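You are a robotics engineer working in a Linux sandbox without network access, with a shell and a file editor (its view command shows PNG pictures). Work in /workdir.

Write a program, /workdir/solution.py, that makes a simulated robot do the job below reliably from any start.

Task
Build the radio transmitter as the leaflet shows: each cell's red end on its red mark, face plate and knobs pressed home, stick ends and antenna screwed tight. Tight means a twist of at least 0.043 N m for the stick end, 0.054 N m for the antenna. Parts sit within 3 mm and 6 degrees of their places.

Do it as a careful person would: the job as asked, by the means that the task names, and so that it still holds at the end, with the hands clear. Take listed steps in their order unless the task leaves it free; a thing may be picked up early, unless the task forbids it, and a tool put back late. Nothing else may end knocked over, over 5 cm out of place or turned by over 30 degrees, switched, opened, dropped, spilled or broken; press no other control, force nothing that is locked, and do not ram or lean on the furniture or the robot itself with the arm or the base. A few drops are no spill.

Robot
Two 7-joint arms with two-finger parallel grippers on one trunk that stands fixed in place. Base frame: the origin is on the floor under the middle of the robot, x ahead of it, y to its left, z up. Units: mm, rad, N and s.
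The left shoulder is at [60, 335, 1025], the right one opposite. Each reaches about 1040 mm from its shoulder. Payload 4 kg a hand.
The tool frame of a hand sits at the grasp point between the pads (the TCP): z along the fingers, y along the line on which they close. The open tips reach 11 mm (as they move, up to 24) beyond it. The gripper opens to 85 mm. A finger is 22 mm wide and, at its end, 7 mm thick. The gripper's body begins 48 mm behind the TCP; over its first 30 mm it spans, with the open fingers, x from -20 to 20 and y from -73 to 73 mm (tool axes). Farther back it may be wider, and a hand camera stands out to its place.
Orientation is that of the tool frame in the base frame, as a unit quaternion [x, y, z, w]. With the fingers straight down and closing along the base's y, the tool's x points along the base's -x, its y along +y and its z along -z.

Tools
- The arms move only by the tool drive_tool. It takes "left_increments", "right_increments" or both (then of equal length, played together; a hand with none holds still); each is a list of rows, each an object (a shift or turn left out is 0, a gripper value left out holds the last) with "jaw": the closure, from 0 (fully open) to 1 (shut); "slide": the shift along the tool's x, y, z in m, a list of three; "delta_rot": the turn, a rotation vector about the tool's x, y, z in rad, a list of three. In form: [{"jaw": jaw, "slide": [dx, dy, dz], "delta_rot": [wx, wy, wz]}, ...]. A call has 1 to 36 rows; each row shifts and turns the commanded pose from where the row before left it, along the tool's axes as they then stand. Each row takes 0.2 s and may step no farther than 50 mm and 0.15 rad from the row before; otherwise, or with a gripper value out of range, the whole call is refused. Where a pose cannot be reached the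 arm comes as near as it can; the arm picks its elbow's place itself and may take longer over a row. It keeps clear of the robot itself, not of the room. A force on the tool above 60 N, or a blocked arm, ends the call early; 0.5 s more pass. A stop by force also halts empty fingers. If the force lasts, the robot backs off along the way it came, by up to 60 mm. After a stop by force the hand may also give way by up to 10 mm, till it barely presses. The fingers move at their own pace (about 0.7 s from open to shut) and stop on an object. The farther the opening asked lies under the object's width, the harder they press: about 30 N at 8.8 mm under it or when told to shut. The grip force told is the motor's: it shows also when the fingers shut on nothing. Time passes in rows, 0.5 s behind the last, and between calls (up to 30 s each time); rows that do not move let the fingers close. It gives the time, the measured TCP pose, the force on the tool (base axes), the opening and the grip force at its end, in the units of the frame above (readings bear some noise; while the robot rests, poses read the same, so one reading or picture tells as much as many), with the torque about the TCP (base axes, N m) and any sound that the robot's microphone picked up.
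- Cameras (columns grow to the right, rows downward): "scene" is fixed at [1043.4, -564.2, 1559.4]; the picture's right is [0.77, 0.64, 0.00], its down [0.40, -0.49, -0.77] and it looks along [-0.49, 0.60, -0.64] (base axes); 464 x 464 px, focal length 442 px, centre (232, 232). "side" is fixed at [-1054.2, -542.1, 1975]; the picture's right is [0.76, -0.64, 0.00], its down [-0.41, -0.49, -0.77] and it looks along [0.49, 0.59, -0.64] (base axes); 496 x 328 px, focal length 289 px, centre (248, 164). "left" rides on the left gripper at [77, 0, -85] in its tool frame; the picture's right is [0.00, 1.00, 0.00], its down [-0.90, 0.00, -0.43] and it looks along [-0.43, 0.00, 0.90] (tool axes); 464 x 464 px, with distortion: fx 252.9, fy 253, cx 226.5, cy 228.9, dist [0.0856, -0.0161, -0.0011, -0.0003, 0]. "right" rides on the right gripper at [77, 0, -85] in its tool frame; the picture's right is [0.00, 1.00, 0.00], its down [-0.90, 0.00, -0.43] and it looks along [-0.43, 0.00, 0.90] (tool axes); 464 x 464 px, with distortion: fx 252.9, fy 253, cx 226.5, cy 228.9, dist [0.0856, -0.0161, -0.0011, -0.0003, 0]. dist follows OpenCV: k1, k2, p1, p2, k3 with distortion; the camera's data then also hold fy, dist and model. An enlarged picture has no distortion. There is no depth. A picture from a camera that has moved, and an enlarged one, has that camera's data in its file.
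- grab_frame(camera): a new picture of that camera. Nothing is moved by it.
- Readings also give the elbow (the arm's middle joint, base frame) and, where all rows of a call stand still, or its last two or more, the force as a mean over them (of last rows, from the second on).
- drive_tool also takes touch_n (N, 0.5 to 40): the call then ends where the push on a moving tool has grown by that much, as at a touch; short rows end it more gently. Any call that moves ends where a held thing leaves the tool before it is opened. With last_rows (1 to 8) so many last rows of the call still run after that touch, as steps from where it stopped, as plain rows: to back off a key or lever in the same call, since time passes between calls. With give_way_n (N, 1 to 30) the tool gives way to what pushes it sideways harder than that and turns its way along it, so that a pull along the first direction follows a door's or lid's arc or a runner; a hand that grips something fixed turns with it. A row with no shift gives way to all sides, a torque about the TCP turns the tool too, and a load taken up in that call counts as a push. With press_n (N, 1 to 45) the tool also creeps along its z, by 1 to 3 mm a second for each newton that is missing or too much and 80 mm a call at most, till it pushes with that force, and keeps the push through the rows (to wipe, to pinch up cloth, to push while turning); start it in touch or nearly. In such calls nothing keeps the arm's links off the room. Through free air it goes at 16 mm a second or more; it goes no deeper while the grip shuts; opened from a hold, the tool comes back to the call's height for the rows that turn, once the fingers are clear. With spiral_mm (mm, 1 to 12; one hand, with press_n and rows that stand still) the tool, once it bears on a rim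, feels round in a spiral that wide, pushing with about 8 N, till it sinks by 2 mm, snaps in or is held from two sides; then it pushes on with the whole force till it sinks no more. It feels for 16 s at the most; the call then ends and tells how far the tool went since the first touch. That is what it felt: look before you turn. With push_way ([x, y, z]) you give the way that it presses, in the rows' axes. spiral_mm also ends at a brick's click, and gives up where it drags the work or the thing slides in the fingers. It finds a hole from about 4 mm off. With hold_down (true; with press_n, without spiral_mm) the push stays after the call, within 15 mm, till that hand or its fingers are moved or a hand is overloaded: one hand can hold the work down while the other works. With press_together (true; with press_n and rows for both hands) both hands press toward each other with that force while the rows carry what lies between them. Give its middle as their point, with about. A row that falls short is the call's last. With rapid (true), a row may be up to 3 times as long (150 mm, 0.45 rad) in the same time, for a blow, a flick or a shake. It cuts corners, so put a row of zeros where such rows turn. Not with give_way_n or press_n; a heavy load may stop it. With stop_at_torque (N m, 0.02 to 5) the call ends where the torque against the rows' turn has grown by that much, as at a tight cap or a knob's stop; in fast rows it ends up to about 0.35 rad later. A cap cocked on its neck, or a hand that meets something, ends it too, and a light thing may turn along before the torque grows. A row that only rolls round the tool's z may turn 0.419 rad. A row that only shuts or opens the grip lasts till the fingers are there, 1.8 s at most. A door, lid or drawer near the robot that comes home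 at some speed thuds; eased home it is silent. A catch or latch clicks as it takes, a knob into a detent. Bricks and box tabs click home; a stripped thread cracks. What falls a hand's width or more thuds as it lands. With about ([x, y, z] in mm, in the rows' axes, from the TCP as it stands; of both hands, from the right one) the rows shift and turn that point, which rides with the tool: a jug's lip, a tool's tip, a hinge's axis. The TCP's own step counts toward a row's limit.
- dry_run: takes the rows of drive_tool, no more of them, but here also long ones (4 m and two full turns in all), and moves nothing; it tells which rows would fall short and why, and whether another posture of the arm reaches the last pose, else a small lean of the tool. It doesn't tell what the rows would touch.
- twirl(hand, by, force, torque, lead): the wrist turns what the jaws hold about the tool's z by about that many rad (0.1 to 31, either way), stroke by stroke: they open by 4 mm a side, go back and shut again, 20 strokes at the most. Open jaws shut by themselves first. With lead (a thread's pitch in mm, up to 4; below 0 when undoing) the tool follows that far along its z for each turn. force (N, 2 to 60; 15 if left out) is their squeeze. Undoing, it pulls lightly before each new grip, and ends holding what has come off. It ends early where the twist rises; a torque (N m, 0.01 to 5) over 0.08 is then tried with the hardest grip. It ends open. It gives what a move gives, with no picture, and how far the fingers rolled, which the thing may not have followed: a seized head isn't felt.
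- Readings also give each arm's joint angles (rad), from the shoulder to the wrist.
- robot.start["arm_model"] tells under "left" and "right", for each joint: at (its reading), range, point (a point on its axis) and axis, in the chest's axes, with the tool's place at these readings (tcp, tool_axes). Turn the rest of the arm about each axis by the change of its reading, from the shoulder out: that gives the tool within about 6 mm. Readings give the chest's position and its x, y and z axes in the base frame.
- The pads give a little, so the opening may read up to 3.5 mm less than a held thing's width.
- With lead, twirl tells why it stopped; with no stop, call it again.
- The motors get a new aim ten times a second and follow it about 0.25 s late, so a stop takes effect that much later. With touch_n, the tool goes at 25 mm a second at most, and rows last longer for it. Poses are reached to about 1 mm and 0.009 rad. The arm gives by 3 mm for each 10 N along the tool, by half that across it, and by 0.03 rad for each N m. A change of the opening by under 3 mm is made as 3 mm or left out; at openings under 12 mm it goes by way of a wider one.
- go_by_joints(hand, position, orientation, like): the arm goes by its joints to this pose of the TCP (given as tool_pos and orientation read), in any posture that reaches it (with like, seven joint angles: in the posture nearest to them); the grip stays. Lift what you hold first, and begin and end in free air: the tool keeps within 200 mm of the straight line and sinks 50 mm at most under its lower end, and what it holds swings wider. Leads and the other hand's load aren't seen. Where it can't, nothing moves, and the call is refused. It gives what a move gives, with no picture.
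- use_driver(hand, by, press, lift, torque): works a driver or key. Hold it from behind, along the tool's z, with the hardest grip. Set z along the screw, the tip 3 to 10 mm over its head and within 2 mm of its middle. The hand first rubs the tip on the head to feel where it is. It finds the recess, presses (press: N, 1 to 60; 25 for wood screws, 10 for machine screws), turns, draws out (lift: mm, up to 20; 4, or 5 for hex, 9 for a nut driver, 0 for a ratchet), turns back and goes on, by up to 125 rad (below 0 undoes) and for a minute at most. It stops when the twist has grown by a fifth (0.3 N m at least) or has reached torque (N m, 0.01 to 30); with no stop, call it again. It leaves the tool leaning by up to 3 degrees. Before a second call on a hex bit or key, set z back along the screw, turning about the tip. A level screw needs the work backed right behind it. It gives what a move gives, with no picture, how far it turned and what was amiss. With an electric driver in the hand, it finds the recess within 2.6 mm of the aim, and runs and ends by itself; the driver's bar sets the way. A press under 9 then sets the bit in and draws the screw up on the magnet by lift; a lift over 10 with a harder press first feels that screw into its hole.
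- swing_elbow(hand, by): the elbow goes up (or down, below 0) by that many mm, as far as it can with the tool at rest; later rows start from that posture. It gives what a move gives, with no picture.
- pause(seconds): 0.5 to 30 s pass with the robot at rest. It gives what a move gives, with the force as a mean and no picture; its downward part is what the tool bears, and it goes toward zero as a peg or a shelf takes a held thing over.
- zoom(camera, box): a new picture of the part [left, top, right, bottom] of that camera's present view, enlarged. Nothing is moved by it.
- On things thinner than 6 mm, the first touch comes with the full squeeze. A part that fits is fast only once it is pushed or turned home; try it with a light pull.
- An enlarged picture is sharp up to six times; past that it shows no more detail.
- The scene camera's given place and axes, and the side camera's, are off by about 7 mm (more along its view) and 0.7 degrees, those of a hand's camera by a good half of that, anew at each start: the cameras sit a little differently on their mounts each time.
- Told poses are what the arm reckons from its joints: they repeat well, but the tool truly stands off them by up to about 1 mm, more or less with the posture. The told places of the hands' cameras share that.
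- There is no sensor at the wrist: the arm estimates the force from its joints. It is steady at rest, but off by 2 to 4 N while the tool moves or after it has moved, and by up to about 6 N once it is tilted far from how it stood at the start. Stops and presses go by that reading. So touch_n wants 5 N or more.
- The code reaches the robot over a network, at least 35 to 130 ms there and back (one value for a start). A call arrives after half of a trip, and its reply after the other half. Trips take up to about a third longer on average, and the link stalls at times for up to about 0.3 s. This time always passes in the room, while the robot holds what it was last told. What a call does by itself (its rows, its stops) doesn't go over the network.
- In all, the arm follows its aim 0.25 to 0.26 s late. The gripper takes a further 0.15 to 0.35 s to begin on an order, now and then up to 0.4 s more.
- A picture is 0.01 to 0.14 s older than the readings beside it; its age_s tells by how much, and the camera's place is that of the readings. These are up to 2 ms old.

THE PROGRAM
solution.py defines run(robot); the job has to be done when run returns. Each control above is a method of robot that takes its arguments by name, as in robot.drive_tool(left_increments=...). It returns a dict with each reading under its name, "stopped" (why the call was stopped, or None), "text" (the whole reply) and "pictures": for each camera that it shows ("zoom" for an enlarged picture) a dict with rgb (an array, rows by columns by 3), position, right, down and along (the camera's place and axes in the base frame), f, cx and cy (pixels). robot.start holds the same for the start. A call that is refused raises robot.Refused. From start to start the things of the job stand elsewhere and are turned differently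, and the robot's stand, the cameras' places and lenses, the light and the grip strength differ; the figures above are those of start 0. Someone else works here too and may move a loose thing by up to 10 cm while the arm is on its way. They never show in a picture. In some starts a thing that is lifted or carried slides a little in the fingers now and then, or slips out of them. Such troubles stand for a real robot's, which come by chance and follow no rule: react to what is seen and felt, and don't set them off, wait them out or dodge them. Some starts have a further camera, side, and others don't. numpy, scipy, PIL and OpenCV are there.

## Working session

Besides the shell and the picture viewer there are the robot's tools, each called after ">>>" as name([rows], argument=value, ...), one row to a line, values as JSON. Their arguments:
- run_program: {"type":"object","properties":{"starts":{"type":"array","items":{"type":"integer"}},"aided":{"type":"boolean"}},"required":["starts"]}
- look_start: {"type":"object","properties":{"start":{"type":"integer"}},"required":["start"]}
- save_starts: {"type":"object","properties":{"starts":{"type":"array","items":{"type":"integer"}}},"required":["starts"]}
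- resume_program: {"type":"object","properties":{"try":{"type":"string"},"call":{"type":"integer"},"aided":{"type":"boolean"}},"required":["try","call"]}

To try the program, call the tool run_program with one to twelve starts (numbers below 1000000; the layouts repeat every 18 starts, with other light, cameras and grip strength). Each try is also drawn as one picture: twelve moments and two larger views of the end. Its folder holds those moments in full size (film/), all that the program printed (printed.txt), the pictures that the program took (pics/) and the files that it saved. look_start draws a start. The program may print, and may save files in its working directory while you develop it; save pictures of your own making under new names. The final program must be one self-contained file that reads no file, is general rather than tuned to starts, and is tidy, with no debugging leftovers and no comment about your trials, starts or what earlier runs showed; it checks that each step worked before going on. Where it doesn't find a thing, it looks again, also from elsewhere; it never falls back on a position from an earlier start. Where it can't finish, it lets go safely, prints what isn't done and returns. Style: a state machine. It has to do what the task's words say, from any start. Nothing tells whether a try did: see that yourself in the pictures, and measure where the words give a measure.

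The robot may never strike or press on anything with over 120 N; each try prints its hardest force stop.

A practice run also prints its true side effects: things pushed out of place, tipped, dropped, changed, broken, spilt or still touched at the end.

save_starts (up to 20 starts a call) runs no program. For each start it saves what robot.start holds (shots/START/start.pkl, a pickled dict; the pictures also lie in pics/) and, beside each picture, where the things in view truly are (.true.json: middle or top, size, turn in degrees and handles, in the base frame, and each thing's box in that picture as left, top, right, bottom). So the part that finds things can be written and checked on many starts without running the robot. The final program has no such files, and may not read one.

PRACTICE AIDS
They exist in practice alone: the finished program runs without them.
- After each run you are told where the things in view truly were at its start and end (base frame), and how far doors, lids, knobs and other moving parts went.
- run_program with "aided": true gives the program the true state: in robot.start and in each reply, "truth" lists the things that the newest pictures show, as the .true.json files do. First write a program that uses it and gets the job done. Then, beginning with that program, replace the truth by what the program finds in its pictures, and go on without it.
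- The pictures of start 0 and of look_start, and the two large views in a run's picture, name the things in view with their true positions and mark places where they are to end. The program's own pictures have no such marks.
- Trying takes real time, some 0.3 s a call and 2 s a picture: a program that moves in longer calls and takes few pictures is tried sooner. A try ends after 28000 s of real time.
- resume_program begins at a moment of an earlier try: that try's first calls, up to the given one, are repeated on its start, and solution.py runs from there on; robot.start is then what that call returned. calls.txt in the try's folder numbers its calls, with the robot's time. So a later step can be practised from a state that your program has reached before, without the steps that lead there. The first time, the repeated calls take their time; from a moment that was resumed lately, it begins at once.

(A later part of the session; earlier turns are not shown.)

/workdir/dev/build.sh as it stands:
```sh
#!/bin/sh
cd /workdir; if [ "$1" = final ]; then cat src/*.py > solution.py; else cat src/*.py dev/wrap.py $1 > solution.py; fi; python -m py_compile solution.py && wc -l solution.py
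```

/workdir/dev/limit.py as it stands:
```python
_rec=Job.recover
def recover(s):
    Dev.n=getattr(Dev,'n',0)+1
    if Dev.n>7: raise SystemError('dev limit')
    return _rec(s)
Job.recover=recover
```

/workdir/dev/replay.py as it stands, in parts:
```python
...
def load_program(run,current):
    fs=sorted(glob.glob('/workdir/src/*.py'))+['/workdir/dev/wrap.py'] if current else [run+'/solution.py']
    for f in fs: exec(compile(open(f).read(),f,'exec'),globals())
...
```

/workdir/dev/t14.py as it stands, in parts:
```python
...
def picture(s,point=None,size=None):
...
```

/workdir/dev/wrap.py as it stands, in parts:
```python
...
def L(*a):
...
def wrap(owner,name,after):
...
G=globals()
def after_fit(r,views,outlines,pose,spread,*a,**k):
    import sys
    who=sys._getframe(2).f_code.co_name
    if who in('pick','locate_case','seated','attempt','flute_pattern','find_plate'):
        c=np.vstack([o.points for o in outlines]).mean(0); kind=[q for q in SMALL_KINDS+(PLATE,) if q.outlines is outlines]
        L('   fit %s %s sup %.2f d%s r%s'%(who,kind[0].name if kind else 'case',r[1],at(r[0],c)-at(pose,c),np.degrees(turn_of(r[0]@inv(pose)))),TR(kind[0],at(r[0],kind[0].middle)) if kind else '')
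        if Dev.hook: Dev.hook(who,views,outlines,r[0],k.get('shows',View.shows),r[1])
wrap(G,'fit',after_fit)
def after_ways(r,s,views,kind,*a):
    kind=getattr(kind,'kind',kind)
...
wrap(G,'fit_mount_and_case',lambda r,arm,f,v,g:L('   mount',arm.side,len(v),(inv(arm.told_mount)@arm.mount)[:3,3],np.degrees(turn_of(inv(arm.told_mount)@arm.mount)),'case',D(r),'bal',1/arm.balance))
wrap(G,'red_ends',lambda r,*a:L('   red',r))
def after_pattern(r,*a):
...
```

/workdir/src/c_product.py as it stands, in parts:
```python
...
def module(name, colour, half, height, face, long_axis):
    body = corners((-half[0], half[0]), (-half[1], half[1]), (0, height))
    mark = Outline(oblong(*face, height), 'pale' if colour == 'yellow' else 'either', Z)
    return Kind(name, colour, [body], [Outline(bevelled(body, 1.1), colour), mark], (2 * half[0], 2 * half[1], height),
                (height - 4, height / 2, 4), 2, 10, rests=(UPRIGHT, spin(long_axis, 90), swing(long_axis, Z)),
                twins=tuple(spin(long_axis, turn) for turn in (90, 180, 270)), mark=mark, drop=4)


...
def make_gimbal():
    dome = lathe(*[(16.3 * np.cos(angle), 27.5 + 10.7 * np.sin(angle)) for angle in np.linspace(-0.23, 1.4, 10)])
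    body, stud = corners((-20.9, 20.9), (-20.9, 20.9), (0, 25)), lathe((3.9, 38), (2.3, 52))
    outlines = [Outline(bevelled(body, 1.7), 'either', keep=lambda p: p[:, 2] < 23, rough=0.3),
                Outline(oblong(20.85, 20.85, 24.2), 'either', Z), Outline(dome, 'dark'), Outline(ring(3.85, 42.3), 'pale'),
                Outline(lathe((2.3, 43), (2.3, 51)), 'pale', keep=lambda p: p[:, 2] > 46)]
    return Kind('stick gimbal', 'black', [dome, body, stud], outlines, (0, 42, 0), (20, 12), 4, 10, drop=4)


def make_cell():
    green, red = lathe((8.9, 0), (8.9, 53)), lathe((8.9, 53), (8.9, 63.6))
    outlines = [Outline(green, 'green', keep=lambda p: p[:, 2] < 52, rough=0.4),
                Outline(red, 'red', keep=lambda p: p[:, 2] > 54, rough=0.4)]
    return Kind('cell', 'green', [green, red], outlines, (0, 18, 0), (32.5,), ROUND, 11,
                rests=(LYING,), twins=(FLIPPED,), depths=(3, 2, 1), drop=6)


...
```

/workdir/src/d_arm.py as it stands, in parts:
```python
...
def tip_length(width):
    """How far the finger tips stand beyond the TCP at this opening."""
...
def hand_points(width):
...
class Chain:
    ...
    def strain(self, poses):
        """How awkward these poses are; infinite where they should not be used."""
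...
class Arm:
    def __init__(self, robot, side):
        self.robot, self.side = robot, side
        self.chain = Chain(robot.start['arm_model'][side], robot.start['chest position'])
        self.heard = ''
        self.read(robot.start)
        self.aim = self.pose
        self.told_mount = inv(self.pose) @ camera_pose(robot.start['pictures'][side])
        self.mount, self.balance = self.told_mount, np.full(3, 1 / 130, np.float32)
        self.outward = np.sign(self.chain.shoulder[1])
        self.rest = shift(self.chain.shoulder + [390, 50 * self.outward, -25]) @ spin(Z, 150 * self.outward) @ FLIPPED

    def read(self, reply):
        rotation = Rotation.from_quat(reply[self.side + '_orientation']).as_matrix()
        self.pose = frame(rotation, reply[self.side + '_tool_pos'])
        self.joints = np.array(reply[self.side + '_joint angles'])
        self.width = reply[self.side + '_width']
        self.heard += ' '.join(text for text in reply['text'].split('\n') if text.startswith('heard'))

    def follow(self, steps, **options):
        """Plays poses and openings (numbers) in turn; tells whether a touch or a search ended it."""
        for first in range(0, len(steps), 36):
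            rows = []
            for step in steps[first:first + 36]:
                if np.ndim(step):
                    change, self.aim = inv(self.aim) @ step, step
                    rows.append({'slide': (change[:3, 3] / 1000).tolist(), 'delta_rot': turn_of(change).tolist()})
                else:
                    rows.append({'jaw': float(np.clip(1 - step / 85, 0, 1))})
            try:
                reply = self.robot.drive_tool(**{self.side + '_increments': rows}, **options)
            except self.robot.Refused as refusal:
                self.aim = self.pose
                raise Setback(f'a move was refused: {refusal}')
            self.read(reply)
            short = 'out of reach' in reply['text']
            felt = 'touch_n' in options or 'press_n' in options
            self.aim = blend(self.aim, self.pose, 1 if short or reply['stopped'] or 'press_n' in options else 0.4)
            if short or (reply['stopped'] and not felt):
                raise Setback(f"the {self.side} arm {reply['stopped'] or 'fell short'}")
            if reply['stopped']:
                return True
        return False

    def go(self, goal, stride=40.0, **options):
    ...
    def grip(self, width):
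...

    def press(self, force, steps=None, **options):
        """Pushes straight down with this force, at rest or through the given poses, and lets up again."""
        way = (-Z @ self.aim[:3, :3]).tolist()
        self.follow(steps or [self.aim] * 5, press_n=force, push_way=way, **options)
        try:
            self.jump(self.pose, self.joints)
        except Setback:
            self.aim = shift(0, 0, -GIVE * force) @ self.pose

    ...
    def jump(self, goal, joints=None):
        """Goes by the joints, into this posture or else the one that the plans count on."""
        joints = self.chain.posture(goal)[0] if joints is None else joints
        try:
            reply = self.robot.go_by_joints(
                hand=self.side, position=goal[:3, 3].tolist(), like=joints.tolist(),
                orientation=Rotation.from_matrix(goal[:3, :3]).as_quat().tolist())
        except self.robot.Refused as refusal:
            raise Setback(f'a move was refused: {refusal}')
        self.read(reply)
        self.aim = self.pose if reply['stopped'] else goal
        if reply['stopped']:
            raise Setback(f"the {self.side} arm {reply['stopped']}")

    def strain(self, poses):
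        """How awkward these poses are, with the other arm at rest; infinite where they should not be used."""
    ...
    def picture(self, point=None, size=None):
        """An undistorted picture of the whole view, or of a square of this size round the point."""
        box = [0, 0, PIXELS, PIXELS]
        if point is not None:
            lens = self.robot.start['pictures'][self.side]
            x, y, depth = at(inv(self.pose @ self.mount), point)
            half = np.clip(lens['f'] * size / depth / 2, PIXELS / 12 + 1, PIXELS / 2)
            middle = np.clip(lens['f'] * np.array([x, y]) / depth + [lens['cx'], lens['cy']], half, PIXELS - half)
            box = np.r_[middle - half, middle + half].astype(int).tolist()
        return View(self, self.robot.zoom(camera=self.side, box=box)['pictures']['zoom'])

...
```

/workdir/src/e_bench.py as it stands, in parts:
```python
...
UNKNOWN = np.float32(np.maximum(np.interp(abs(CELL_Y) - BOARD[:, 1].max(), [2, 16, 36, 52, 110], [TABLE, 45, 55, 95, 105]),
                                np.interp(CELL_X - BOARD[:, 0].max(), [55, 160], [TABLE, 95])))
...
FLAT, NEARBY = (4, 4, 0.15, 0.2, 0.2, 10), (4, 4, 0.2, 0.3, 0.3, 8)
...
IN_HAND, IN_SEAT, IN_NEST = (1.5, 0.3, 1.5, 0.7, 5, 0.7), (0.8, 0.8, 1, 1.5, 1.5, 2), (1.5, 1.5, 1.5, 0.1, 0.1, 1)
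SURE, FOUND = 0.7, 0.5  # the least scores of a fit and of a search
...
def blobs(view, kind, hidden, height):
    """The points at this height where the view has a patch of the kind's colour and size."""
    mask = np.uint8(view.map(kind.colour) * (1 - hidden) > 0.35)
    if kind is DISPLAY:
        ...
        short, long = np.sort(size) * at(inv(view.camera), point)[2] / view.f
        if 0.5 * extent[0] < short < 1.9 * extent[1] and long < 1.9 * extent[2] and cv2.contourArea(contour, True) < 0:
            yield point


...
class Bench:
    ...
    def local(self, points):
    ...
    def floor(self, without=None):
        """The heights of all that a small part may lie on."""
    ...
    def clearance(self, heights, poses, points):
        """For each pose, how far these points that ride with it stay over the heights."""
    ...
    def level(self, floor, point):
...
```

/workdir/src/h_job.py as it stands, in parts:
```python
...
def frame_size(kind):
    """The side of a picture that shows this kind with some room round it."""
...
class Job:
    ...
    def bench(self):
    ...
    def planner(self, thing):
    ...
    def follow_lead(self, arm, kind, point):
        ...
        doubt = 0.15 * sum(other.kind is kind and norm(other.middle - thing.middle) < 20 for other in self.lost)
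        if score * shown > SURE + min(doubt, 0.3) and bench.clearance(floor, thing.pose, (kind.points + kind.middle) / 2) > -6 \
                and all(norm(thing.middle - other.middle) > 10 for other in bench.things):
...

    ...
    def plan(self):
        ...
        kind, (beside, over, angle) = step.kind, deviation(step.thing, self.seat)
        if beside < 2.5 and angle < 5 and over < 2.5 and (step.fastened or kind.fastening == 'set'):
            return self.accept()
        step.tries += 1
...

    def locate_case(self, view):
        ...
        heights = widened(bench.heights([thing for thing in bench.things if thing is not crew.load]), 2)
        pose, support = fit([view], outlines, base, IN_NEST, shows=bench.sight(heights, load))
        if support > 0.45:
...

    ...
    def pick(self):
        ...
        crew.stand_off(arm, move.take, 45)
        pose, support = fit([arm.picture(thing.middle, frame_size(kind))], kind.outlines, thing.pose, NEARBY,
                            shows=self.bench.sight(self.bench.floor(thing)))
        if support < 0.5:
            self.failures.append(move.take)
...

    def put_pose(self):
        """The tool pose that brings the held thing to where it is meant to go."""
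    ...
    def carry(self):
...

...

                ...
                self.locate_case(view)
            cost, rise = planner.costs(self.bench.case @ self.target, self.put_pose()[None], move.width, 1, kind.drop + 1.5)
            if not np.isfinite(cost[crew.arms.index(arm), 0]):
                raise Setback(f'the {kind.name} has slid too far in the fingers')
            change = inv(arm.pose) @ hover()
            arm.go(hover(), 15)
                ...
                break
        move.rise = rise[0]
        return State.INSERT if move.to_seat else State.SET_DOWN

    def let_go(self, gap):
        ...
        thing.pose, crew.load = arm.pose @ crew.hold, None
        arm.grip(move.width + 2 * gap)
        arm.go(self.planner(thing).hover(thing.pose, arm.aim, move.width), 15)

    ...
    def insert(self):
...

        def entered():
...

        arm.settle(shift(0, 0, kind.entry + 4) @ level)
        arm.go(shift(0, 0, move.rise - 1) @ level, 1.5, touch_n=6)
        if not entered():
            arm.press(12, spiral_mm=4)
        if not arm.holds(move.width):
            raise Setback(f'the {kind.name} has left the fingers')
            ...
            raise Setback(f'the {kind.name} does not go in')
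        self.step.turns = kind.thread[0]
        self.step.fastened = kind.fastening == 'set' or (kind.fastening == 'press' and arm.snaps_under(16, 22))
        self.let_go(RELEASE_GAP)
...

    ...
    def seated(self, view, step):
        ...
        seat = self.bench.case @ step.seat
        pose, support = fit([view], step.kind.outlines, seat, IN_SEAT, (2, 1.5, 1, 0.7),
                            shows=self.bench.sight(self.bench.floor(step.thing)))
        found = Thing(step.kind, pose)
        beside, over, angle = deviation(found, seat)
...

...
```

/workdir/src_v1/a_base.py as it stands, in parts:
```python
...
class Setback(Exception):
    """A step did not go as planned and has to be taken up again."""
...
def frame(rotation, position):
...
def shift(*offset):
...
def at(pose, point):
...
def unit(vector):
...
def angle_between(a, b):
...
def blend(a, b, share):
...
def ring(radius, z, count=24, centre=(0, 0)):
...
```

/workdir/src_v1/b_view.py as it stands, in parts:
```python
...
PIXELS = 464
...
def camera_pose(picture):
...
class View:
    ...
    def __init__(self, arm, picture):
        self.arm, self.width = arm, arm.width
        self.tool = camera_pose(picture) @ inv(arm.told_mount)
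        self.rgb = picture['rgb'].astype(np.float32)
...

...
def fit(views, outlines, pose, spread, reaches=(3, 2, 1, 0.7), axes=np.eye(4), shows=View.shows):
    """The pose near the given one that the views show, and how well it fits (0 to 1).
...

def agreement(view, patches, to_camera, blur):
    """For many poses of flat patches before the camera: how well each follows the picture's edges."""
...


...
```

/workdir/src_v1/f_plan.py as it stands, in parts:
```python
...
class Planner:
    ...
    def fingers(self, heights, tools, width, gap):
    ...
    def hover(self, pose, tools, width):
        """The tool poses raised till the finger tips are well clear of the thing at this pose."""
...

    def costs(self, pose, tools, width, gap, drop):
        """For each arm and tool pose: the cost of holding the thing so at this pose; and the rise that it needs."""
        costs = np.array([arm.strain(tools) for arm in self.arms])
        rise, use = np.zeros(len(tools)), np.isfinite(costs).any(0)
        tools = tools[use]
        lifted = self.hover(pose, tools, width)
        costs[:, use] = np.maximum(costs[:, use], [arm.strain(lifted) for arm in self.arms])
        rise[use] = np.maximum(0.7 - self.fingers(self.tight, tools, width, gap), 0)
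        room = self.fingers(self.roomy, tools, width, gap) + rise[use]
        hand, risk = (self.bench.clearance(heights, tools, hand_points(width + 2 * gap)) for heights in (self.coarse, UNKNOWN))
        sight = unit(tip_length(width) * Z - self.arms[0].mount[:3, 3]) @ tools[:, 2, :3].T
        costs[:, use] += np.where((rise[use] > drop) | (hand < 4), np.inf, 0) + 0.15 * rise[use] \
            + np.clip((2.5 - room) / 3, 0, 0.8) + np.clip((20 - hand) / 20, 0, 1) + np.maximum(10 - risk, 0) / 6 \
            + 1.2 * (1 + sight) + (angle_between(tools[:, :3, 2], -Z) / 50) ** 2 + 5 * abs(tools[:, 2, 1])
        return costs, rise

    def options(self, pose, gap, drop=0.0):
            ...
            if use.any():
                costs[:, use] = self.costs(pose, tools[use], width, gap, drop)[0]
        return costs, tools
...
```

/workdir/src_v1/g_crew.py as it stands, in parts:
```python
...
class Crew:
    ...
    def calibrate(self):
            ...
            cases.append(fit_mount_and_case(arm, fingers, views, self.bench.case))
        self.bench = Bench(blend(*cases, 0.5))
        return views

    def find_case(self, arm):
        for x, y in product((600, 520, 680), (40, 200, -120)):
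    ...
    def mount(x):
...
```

```bash
cd /workdir && cat > dev/ed.py <<'E'
def sub(f,a,b,n=1):
    import glob
    f=glob.glob('/workdir/src/%s_*.py'%f)[0] if len(f)==1 else f
    s=open(f).read(); assert s.count(a)>=1,(f,a); assert n==0 or s.count(a)==n,(f,a,s.count(a)); open(f,'w').write(s.replace(a,b))
E
python - <<'E'
exec(open('/workdir/dev/ed.py').read())
# A: common frame
sub('d',"""        self.heard = ''
        self.read(robot.start)
""","""        self.heard = ''
        self.offset = np.zeros(3)  # added to the told positions, so that both arms agree
        self.read(robot.start)
""")
sub('d',"""        self.pose = frame(rotation, reply[self.side + '_tool_pos'])
        self.joints = np.array(reply[self.side + '_joint angles'])
        self.width = reply[self.side + '_width']
""","""        self.pose = frame(rotation, reply[self.side + '_tool_pos'] + self.offset)
        self.joints = np.array(reply[self.side + '_joint angles'])
        self.width, self.squeeze = reply[self.side + '_width'], reply[self.side + '_grasp_force']
""")
sub('d',"""    def follow(self, steps, **options):
""","""    def correct(self, offset):
        self.offset = self.offset + offset
        self.pose, self.aim = shift(offset) @ self.pose, shift(offset) @ self.aim

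    def follow(self, steps, **options):
""")
sub('d',"position=goal[:3, 3].tolist(), like","position=(goal[:3, 3] - self.offset).tolist(), like")
sub('b',"self.tool = camera_pose(picture) @ inv(arm.told_mount)","self.tool = shift(arm.offset) @ camera_pose(picture) @ inv(arm.told_mount)")
sub('g',"""        self.bench = Bench(blend(*cases, 0.5))
""","""        self.bench = Bench(blend(*cases, 0.5))
        for arm, case in zip(self.arms, cases):
            arm.correct((self.bench.case - case)[:3, 3])
""")
# B: restarts
sub('b',"""def agreement(view,""","""def refit(view, outlines, pose, spread, shows):
    \"\"\"Like fit, but while that is poor it is begun again from places round the pose.\"\"\"
    found = fit([view], outlines, pose, spread, shows=shows)
    if found[1] < 0.85:
        for offset in ring(min(1.5 * spread[0], 4), 0, 6):
            other = fit([view], outlines, shift(offset) @ pose, spread, shows=shows)
            found = other if other[1] > found[1] + 0.05 else found
    return found


def agreement(view,""")
sub('h',"pose, support = fit([view], outlines, base, IN_NEST, shows=bench.sight(heights, load))","pose, support = refit(view, outlines, base, IN_NEST, bench.sight(heights, load))")
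sub('h',"""        pose, support = fit([arm.picture(thing.middle, frame_size(kind))], kind.outlines, thing.pose, NEARBY,
                            shows=self.bench.sight(self.bench.floor(thing)))
""","""        view = arm.picture(thing.middle, frame_size(kind))
        pose, support = refit(view, kind.outlines, thing.pose, NEARBY, self.bench.sight(self.bench.floor(thing)))
""")
sub('h',"""        pose, support = fit([view], step.kind.outlines, seat, IN_SEAT, (2, 1.5, 1, 0.7),
                            shows=self.bench.sight(self.bench.floor(step.thing)))
""","""        pose, support = refit(view, step.kind.outlines, seat, IN_SEAT, self.bench.sight(self.bench.floor(step.thing)))
""")
# C: distortion
sub('d',"""            x, y, depth = at(inv(self.pose @ self.mount), point)
            half = np.clip(lens['f'] * size / depth / 2, PIXELS / 12 + 1, PIXELS / 2)
            middle = np.clip(lens['f'] * np.array([x, y]) / depth + [lens['cx'], lens['cy']], half, PIXELS - half)
""","""            local = at(inv(self.pose @ self.mount), point)
            ray, (k1, k2) = local[:2] / local[2], lens.get('dist', (0, 0))[:2]
            ray = ray * np.polyval([k2, k1, 1], min(ray @ ray, 2))
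            half = np.clip(lens['f'] * size / local[2] / 2, PIXELS / 12 + 1, PIXELS / 2)
            middle = np.clip(lens['f'] * ray + [lens['cx'], lens['cy']], half, PIXELS - half)
""")
# D: survey
sub('h',"""SURVEY_SPOTS = [((-125, y), False) for y in (220, 70, -80, -230)] \\
    + [((x, side * y), True) for x, side in ((-50, 1), (-200, -1)) for y in (-290, -145, 0, 145, 290)]
""","""SURVEY_SPOTS = [((-135 if i % 2 else -70, y), False) for i, y in enumerate((220, 110, 0, -110, -220, -220, -110, 0, 110, 220))] \\
    + [((x, side * y), True) for x, side in ((-30, -1), (-200, 1)) for y in (-290, -145, 0, 145, 290)]
""")
sub('h',"score * shown > SURE","score * shown ** 2 > SURE")
sub('e',"""        if 0.5 * extent[0] < short < 1.9 * extent[1] and long < 1.9 * extent[2] and cv2.contourArea(contour, True) < 0:
""","""        if 0.6 * extent[0] < short < 1.9 * extent[1] and 0.4 < long / extent[2] < 1.9 and cv2.contourArea(contour, True) < 0:
""")
# F, G
sub('f',"""    def costs(self, pose, tools, width, gap, drop):
        \"\"\"For each arm and tool pose: the cost of holding the thing so at this pose; and the rise that it needs.\"\"\"
        costs = np.array([arm.strain(tools) for arm in self.arms])
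        rise, use = np.zeros(len(tools)), np.isfinite(costs).any(0)
        tools = tools[use]
        lifted = self.hover(pose, tools, width)
        costs[:, use] = np.maximum(costs[:, use], [arm.strain(lifted) for arm in self.arms])
        rise[use] = np.maximum(0.7 - self.fingers(self.tight, tools, width, gap), 0)
        room = self.fingers(self.roomy, tools, width, gap) + rise[use]
        hand, risk = (self.bench.clearance(heights, tools, hand_points(width + 2 * gap)) for heights in (self.coarse, UNKNOWN))
        sight = unit(tip_length(width) * Z - self.arms[0].mount[:3, 3]) @ tools[:, 2, :3].T
        costs[:, use] += np.where((rise[use] > drop) | (hand < 4), np.inf, 0) + 0.15 * rise[use] \\
            + np.clip((2.5 - room) / 3, 0, 0.8) + np.clip((20 - hand) / 20, 0, 1) + np.maximum(10 - risk, 0) / 6 \\
            + 1.2 * (1 + sight) + (angle_between(tools[:, :3, 2], -Z) / 50) ** 2 + 5 * abs(tools[:, 2, 1])
        return costs, rise
""","""    def margins(self, tools, width, gap, drop):
        \"\"\"How far each tool pose has to be raised for the fingers to stay free, and the room under the hand.\"\"\"
        rise = np.maximum((2 if drop else 0.7) - self.fingers(self.tight, tools, width, gap), 0)
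        return rise, self.bench.clearance(self.coarse, tools, hand_points(width + 2 * gap))

    def costs(self, pose, tools, width, gap, drop):
        \"\"\"For each arm and tool pose, the cost of holding the thing so at this pose.\"\"\"
        costs = np.array([arm.strain(tools) for arm in self.arms])
        use = np.isfinite(costs).any(0)
        tools = tools[use]
        lifted = self.hover(pose, tools, width)
        costs[:, use] = np.maximum(costs[:, use], [arm.strain(lifted) for arm in self.arms])
        rise, hand = self.margins(tools, width, gap, drop)
        room = self.fingers(self.roomy, tools, width, gap) + rise
        risk = self.bench.clearance(UNKNOWN, tools, hand_points(width + 2 * gap))
        sight = unit(tip_length(width) * Z - self.arms[0].mount[:3, 3]) @ tools[:, 2, :3].T
        costs[:, use] += np.where((rise > drop) | (hand < 4), np.inf, 0) + 0.2 * rise \\
            + np.clip((2.5 - room) / 3, 0, 0.8) + np.clip((20 - hand) / 20, 0, 1) + np.maximum(10 - risk, 0) / 6 \\
            + 1.2 * (1 + sight) + (angle_between(tools[:, :3, 2], -Z) / 50) ** 2 + 5 * abs(tools[:, 2, 1])
        return costs
""")
sub('f',"self.costs(pose, tools[use], width, gap, drop)[0]","self.costs(pose, tools[use], width, gap, drop)")
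sub('h',"""            cost, rise = planner.costs(self.bench.case @ self.target, self.put_pose()[None], move.width, 1, kind.drop + 1.5)
            if not np.isfinite(cost[crew.arms.index(arm), 0]):
                raise Setback(f'the {kind.name} has slid too far in the fingers')
""","""            move.rise, room = self.planner(move.thing).margins(self.put_pose(), move.width, 1, kind.drop)
            if move.rise > kind.drop + 2 or room < 0:
                raise Setback(f'the {kind.name} has slid too far in the fingers')
""")
sub('h',"""        move.rise = rise[0]
""","")
sub('h',"""        arm.grip(move.width + 2 * gap)
        arm.go(self.planner""","""        arm.release(move.width + 2 * gap)
        arm.go(self.planner""")
sub('d',"""    def press(self, force""","""    def release(self, width):
        \"\"\"Opens to this width, and farther if the fingers still bear on something between them.\"\"\"
        self.grip(width)
        if self.squeeze > 5 and self.width > width - 1:
            self.grip(self.width + 5)

    def press(self, force""")
sub('h',"""        arm.go(shift(0, 0, move.rise - 1) @ level, 1.5, touch_n=6)
        if not entered():
            arm.press(12, spiral_mm=4)
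""","""        arm.go(shift(0, 0, move.rise - 0.5) @ level, 1.5, touch_n=6)
        if not entered():
            arm.press(8)
        if not entered():
            arm.press(12, spiral_mm=4)
""")
sub('h',"""        self.step.turns = kind.thread[0]
""","""        sunk = level[2, 3] + move.rise - arm.pose[2, 3]
        if move.rise and sunk > 1.2:
            arm.go(shift(0, 0, sunk) @ arm.aim)
        self.step.turns = kind.thread[0]
""")
sub('c',"rough=0.4)","rough=0.55)",2)
sub('c',"depths=(3, 2, 1), drop=6)","depths=(3, 2, 1), drop=7)")
sub('c',"mark=mark, drop=4)","mark=mark, drop=4.5)")
sub('c',"(20, 12), 4, 10, drop=4)","(20, 12), 4, 10, drop=4.5)")
sub('h',"""        if beside < 2.5 and angle < 5 and over < 2.5 and (step.fastened or kind.fastening == 'set'):
""","""        if beside < 2.5 and angle < 5 and (over < 0.45 * kind.entry if kind.fastening == 'set' else step.fastened and over < 2.5):
""")
sub('/workdir/dev/wrap.py',"""wrap(G,'fit',after_fit)""","""wrap(G,'fit',after_fit)
wrap(G,'refit',lambda r,view,outlines,pose,spread,shows:after_fit(r,[view],outlines,pose,spread,shows=shows,depth=3))""")
sub('/workdir/dev/wrap.py',"def after_fit(r,views,outlines,pose,spread,*a,**k):","def after_fit(r,views,outlines,pose,spread,*a,depth=2,**k):")
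sub('/workdir/dev/wrap.py',"sys._getframe(2)","sys._getframe(depth)")
sub('/workdir/dev/wrap.py',"wrap(G,'red_ends'","wrap(Planner,'margins',lambda r,s,tools,*a:np.ndim(tools)==2 and L('   margins rise %.1f room %.1f'%r))\nwrap(G,'red_ends'")
E
dev/build.sh dev/limit.py; grep -n "def fingers" -A3 src/f_plan.py; cat dev/t8.py | head -60
```

```text
1916 solution.py
62:    def fingers(self, heights, tools, width, gap):
63-        return self.bench.clearance(heights, tools, np.vstack([finger_points(width), finger_points(width + 2 * gap)]))
64-
65-    def hover(self, pose, tools, width):
exec(open('/workdir/dev/h.py').read())
import re,ast
class FR:
    def __init__(s): s.start=pickle.load(open('/workdir/shots/0/start.pkl','rb'))
def layout(n):
    txt=open('/workdir/v/all.txt').read().split('== ')[n+1].split('\n')[1:]; out=[]
    for l in txt:
        m=re.match(r'\s+(.*?) (\[.*?\]) (\[.*?\]) (\S+) (\S+) (\[.*?\])',l)
        if m and m[1] in BYNAME: out.append((BYNAME[m[1]],np.array(ast.literal_eval(m[2])),float(m[4]),float(m[5]),ast.literal_eval(m[6])))
    return out
def build(n):
    L=layout(n); y0=[l for l in L if l[0] is PLATE][0][1][1]-205; B=Bench(shift(685,y0,752)); rng=np.random.default_rng(n)
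    for k,c,yaw,tilt,zr in L:
        R=spin(Z,yaw+90)
        if k is CELL: R=spin(Z,yaw)@LYING
        elif k is PLATE: R=np.eye(4)
        elif k is GIMBAL and tilt>5:
            loc=c-[665,y0,0]; w=X*np.sign(loc[0]) if abs(loc[0])/145>abs(loc[1])/300 else Y*np.sign(loc[1]); R=spin(np.cross(Z,w),tilt)@R
        elif k is RADIO and tilt>5: R=R@spin(X,tilt)
        elif tilt>5: R=spin(Z,yaw)@spin(Y,tilt)
        p=shift(c-at(R,k.middle))@R; p=shift(0,0,(zr[0]+1 if k is GIMBAL and tilt>5 else 740 if zr[0]<746 else 752)-moved(p,k.points)[:,2].min())@p
        B.things.append(Thing(k,p))
    return B
def td(t): return 'lean%.0f%s r%.0f'%(angle_between(t[:3,2],-Z),'f' if t[2,0]>0.05 else 'n' if t[2,0]<-0.05 else '',np.degrees(np.arcsin(abs(t[2,1]))))
CL=heights_of([ring(23+4,47,24,(-95,375)),ring(19+4,87,24,(-20,375)),ring(19+4,87,24,(55,375)),oblong(122,108+4,29,(-42,-432)),oblong(150,100+4,47,(260,-410))]); CL[CL==TABLE]=-50
if __name__=='__main__':
  R=FR(); arms=[Arm(R,s) for s in('left','right')]
  for n in map(int,sys.argv[1].split(',')):
    B=build(n); print('==',n,B.case[1,3]); t0=time.time()
    for kind,seat in leaflet([-1,-1]):
        seat=B.case@seat; c=[t for t in B.things if t.kind is kind and not t.fitted]
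        if not c: print('   missing',kind.name); B.things.append(Thing(kind,seat,True)); continue
        th=min(c,key=lambda t:norm(t.middle-seat[:3,3])); s='%s %s t%.0f:'%(kind.name[:9],np.round(th.middle[:2]-[685,B.case[1,3]]).astype(int),angle_between(th.pose[:3,2],Z)); odd=False; th0=th.middle
        for hop in range(5):
            try: m=next_move(arms,B,th,seat,[])
            except Setback: s+=' NO PLAN'; odd=True; break
            t=m.thing; t.pose=m.put@inv(m.take)@t.pose; gap=m.gap
            s+=' %s%s w%d%s %s>%s c%.1f'%('' if t is th else '!'+t.kind.name,m.arm.side[0],m.width,'' if gap==5 else '!',td(m.take),td(m.put),m.cost)
            odd|=gap!=5
            cl=B.clearance(CL,m.take,np.vstack([hand_points(m.width+2*gap),finger_points(m.width+2*gap)]))
            if cl<8: s+=' CLUTTER %.0f'%cl; odd=True
            if m.to_seat: break
            s+=' @%s t%.0f |'%(np.round(t.middle[:2]-[685,B.case[1,3]]).astype(int),angle_between(t.pose[:3,2],Z)); odd=True
        P=Planner(arms,B,th)
        th.pose=seat; th.fitted=True
        try:
            if kind.fastening=='screw': a,t,ang=P.stroke(seat); s+=' stroke %s %s %d'%(a.side[0],td(t),ang)
            if kind.fastening=='press': a,t=P.push(seat); s+=' push %s %s'%(a.side[0],td(t))
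        except Setback as e: s+=' '+str(e); odd=True
        if (odd and (len(s.split('|'))>2 or re.search('!|NO|CLUT',s) or th0[0]>780)) or len(sys.argv)>2: print('  ',s)
    print('   %.1fs'%(time.time()-t0))
```

```bash
cd /workdir && time python dev/t8.py 0,1,2,3,4,5,6,7,8,9,10,11,12,13,14,15,16,17 2>&1 | cut -c1-200
```

```text
== 0 -5.0
   7.8s
== 1 45.0
   9.2s
== 2 45.0
   stick gim [ 145 -122] t16: r w42 lean28f r10>lean39f r0 c8.4 @[ -87 -145] t0 | l w42 lean13f r0>lean13f r0 c3.0
   stick end [ 116 -185] t87: r w15 lean16f r0>lean16f r0 c8.3 @[-124 -127] t87 | r w15 lean36n r0>lean51f r0 c3.3 stroke r lean13f r0 105
   19.0s
== 3 45.0
   15.6s
== 4 45.0
   stick end [ 148 -204] t87: r w15 lean29f r0>lean29f r0 c8.2 @[-124 -127] t87 | r w15 lean36n r0>lean51f r0 c3.3 stroke r lean13f r0 105
   8.3s
== 5 45.0
   stick gim [ 121 -223] t0: !antennar w14 lean13f r0>lean13f r0 c3.3 @[-124 -127] t0 | r w42 lean26f r0>lean26f r0 c3.2
   trim knob [-115  310] t0: l w16 lean26f r0>lean26f r0 c15.2 CLUTTER -6 push r lean13f r0
   9.2s
== 6 45.0
   9.1s
== 7 45.0
   radio mod [ 154 -200] t90: r w40 lean26f r0>lean26f r0 c12.1 @[-124 -127] t90 | r w40 lean51f r0>lean39n r0 c7.2
   22.0s
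== 8 45.0
   stick gim [145 -67] t16: l w42 lean41f r11>lean51f r0 c9.1 @[-124  155] t0 | l w42 lean0 r0>lean0 r0 c2.5
   stick end [ 117 -203] t87: r w15 lean54f r0>lean54f r0 c10.9 @[-124 -127] t87 | r w15 lean36n r0>lean51f r0 c3.4 stroke r lean13f r0 105
   16.5s
== 9 45.0
   stick gim [147 -12] t16: l w42 lean43f r13>lean51f r0 c9.3 @[-124  128] t0 | l w42 lean0 r0>lean0 r0 c2.5
   10.1s
== 10 45.0
   stick gim [  96 -185] t0: l w42 lean39f r0>lean39f r0 c7.9 @[-124  168] t0 | l w42 lean26f r0>lean26f r0 c1.8
   stick end [171 -74] t87: r w15 lean29f r0>lean29f r0 c9.5 @[-124 -127] t87 | r w15 lean36n r0>lean51f r0 c3.8 stroke l lean13f r0 105
   missing trim knob
   19.5s
== 11 45.0
   stick gim [154  15] t19: l w42 lean33f r5>lean51f r0 c7.9 @[-124  127] t0 | l w42 lean0 r0>lean0 r0 c2.5
   15.5s
== 12 -55.0
   stick end [ 137 -136] t180: r w15 lean26f r0>lean26f r0 c16.2 @[-124 -140] t180 | r w15 lean39n r0>lean54f r0 c11.2 @[-124 -140] t87 | r w15 lean36n r0>lean51f r0 c3.5 stroke r lean13f r0 105
   24.3s
== 13 -5.0
   stick gim [ 150 -121] t14: r w42 lean29f r9>lean39f r0 c7.0 @[ -90 -145] t0 | r w42 lean26f r0>lean26f r0 c2.2
   18.6s
== 14 -5.0
   stick end [ 121 -169] t85: r w15 lean31f r0>lean29f r0 c7.8 @[ -49 -137] t87 | r w15 lean36n r0>lean51f r0 c3.3 stroke r lean13f r0 105
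   8.8s
== 15 45.0
   stick gim [153 -24] t19: l w42 lean33f r5>lean51f r0 c8.3 @[-104  217] t0 | l w42 lean13f r0>lean13f r0 c2.5
   9.4s
== 16 45.0
   stick gim [145  43] t17: r w42 lean37f r8>lean51f r0 c9.4 @[-124 -127] t0 | l w42 lean0 r0>lean0 r0 c2.9
   18.6s
== 17 95.0
   stick gim [ 109 -170] t0: r w42 lean26f r0>lean26f r0 c6.3 @[ -48 -137] t0 | l w42 lean0 r0>lean0 r0 c2.6
   13.2s
real	4m15.491s
user	4m7.410s
sys	0m7.307s
```

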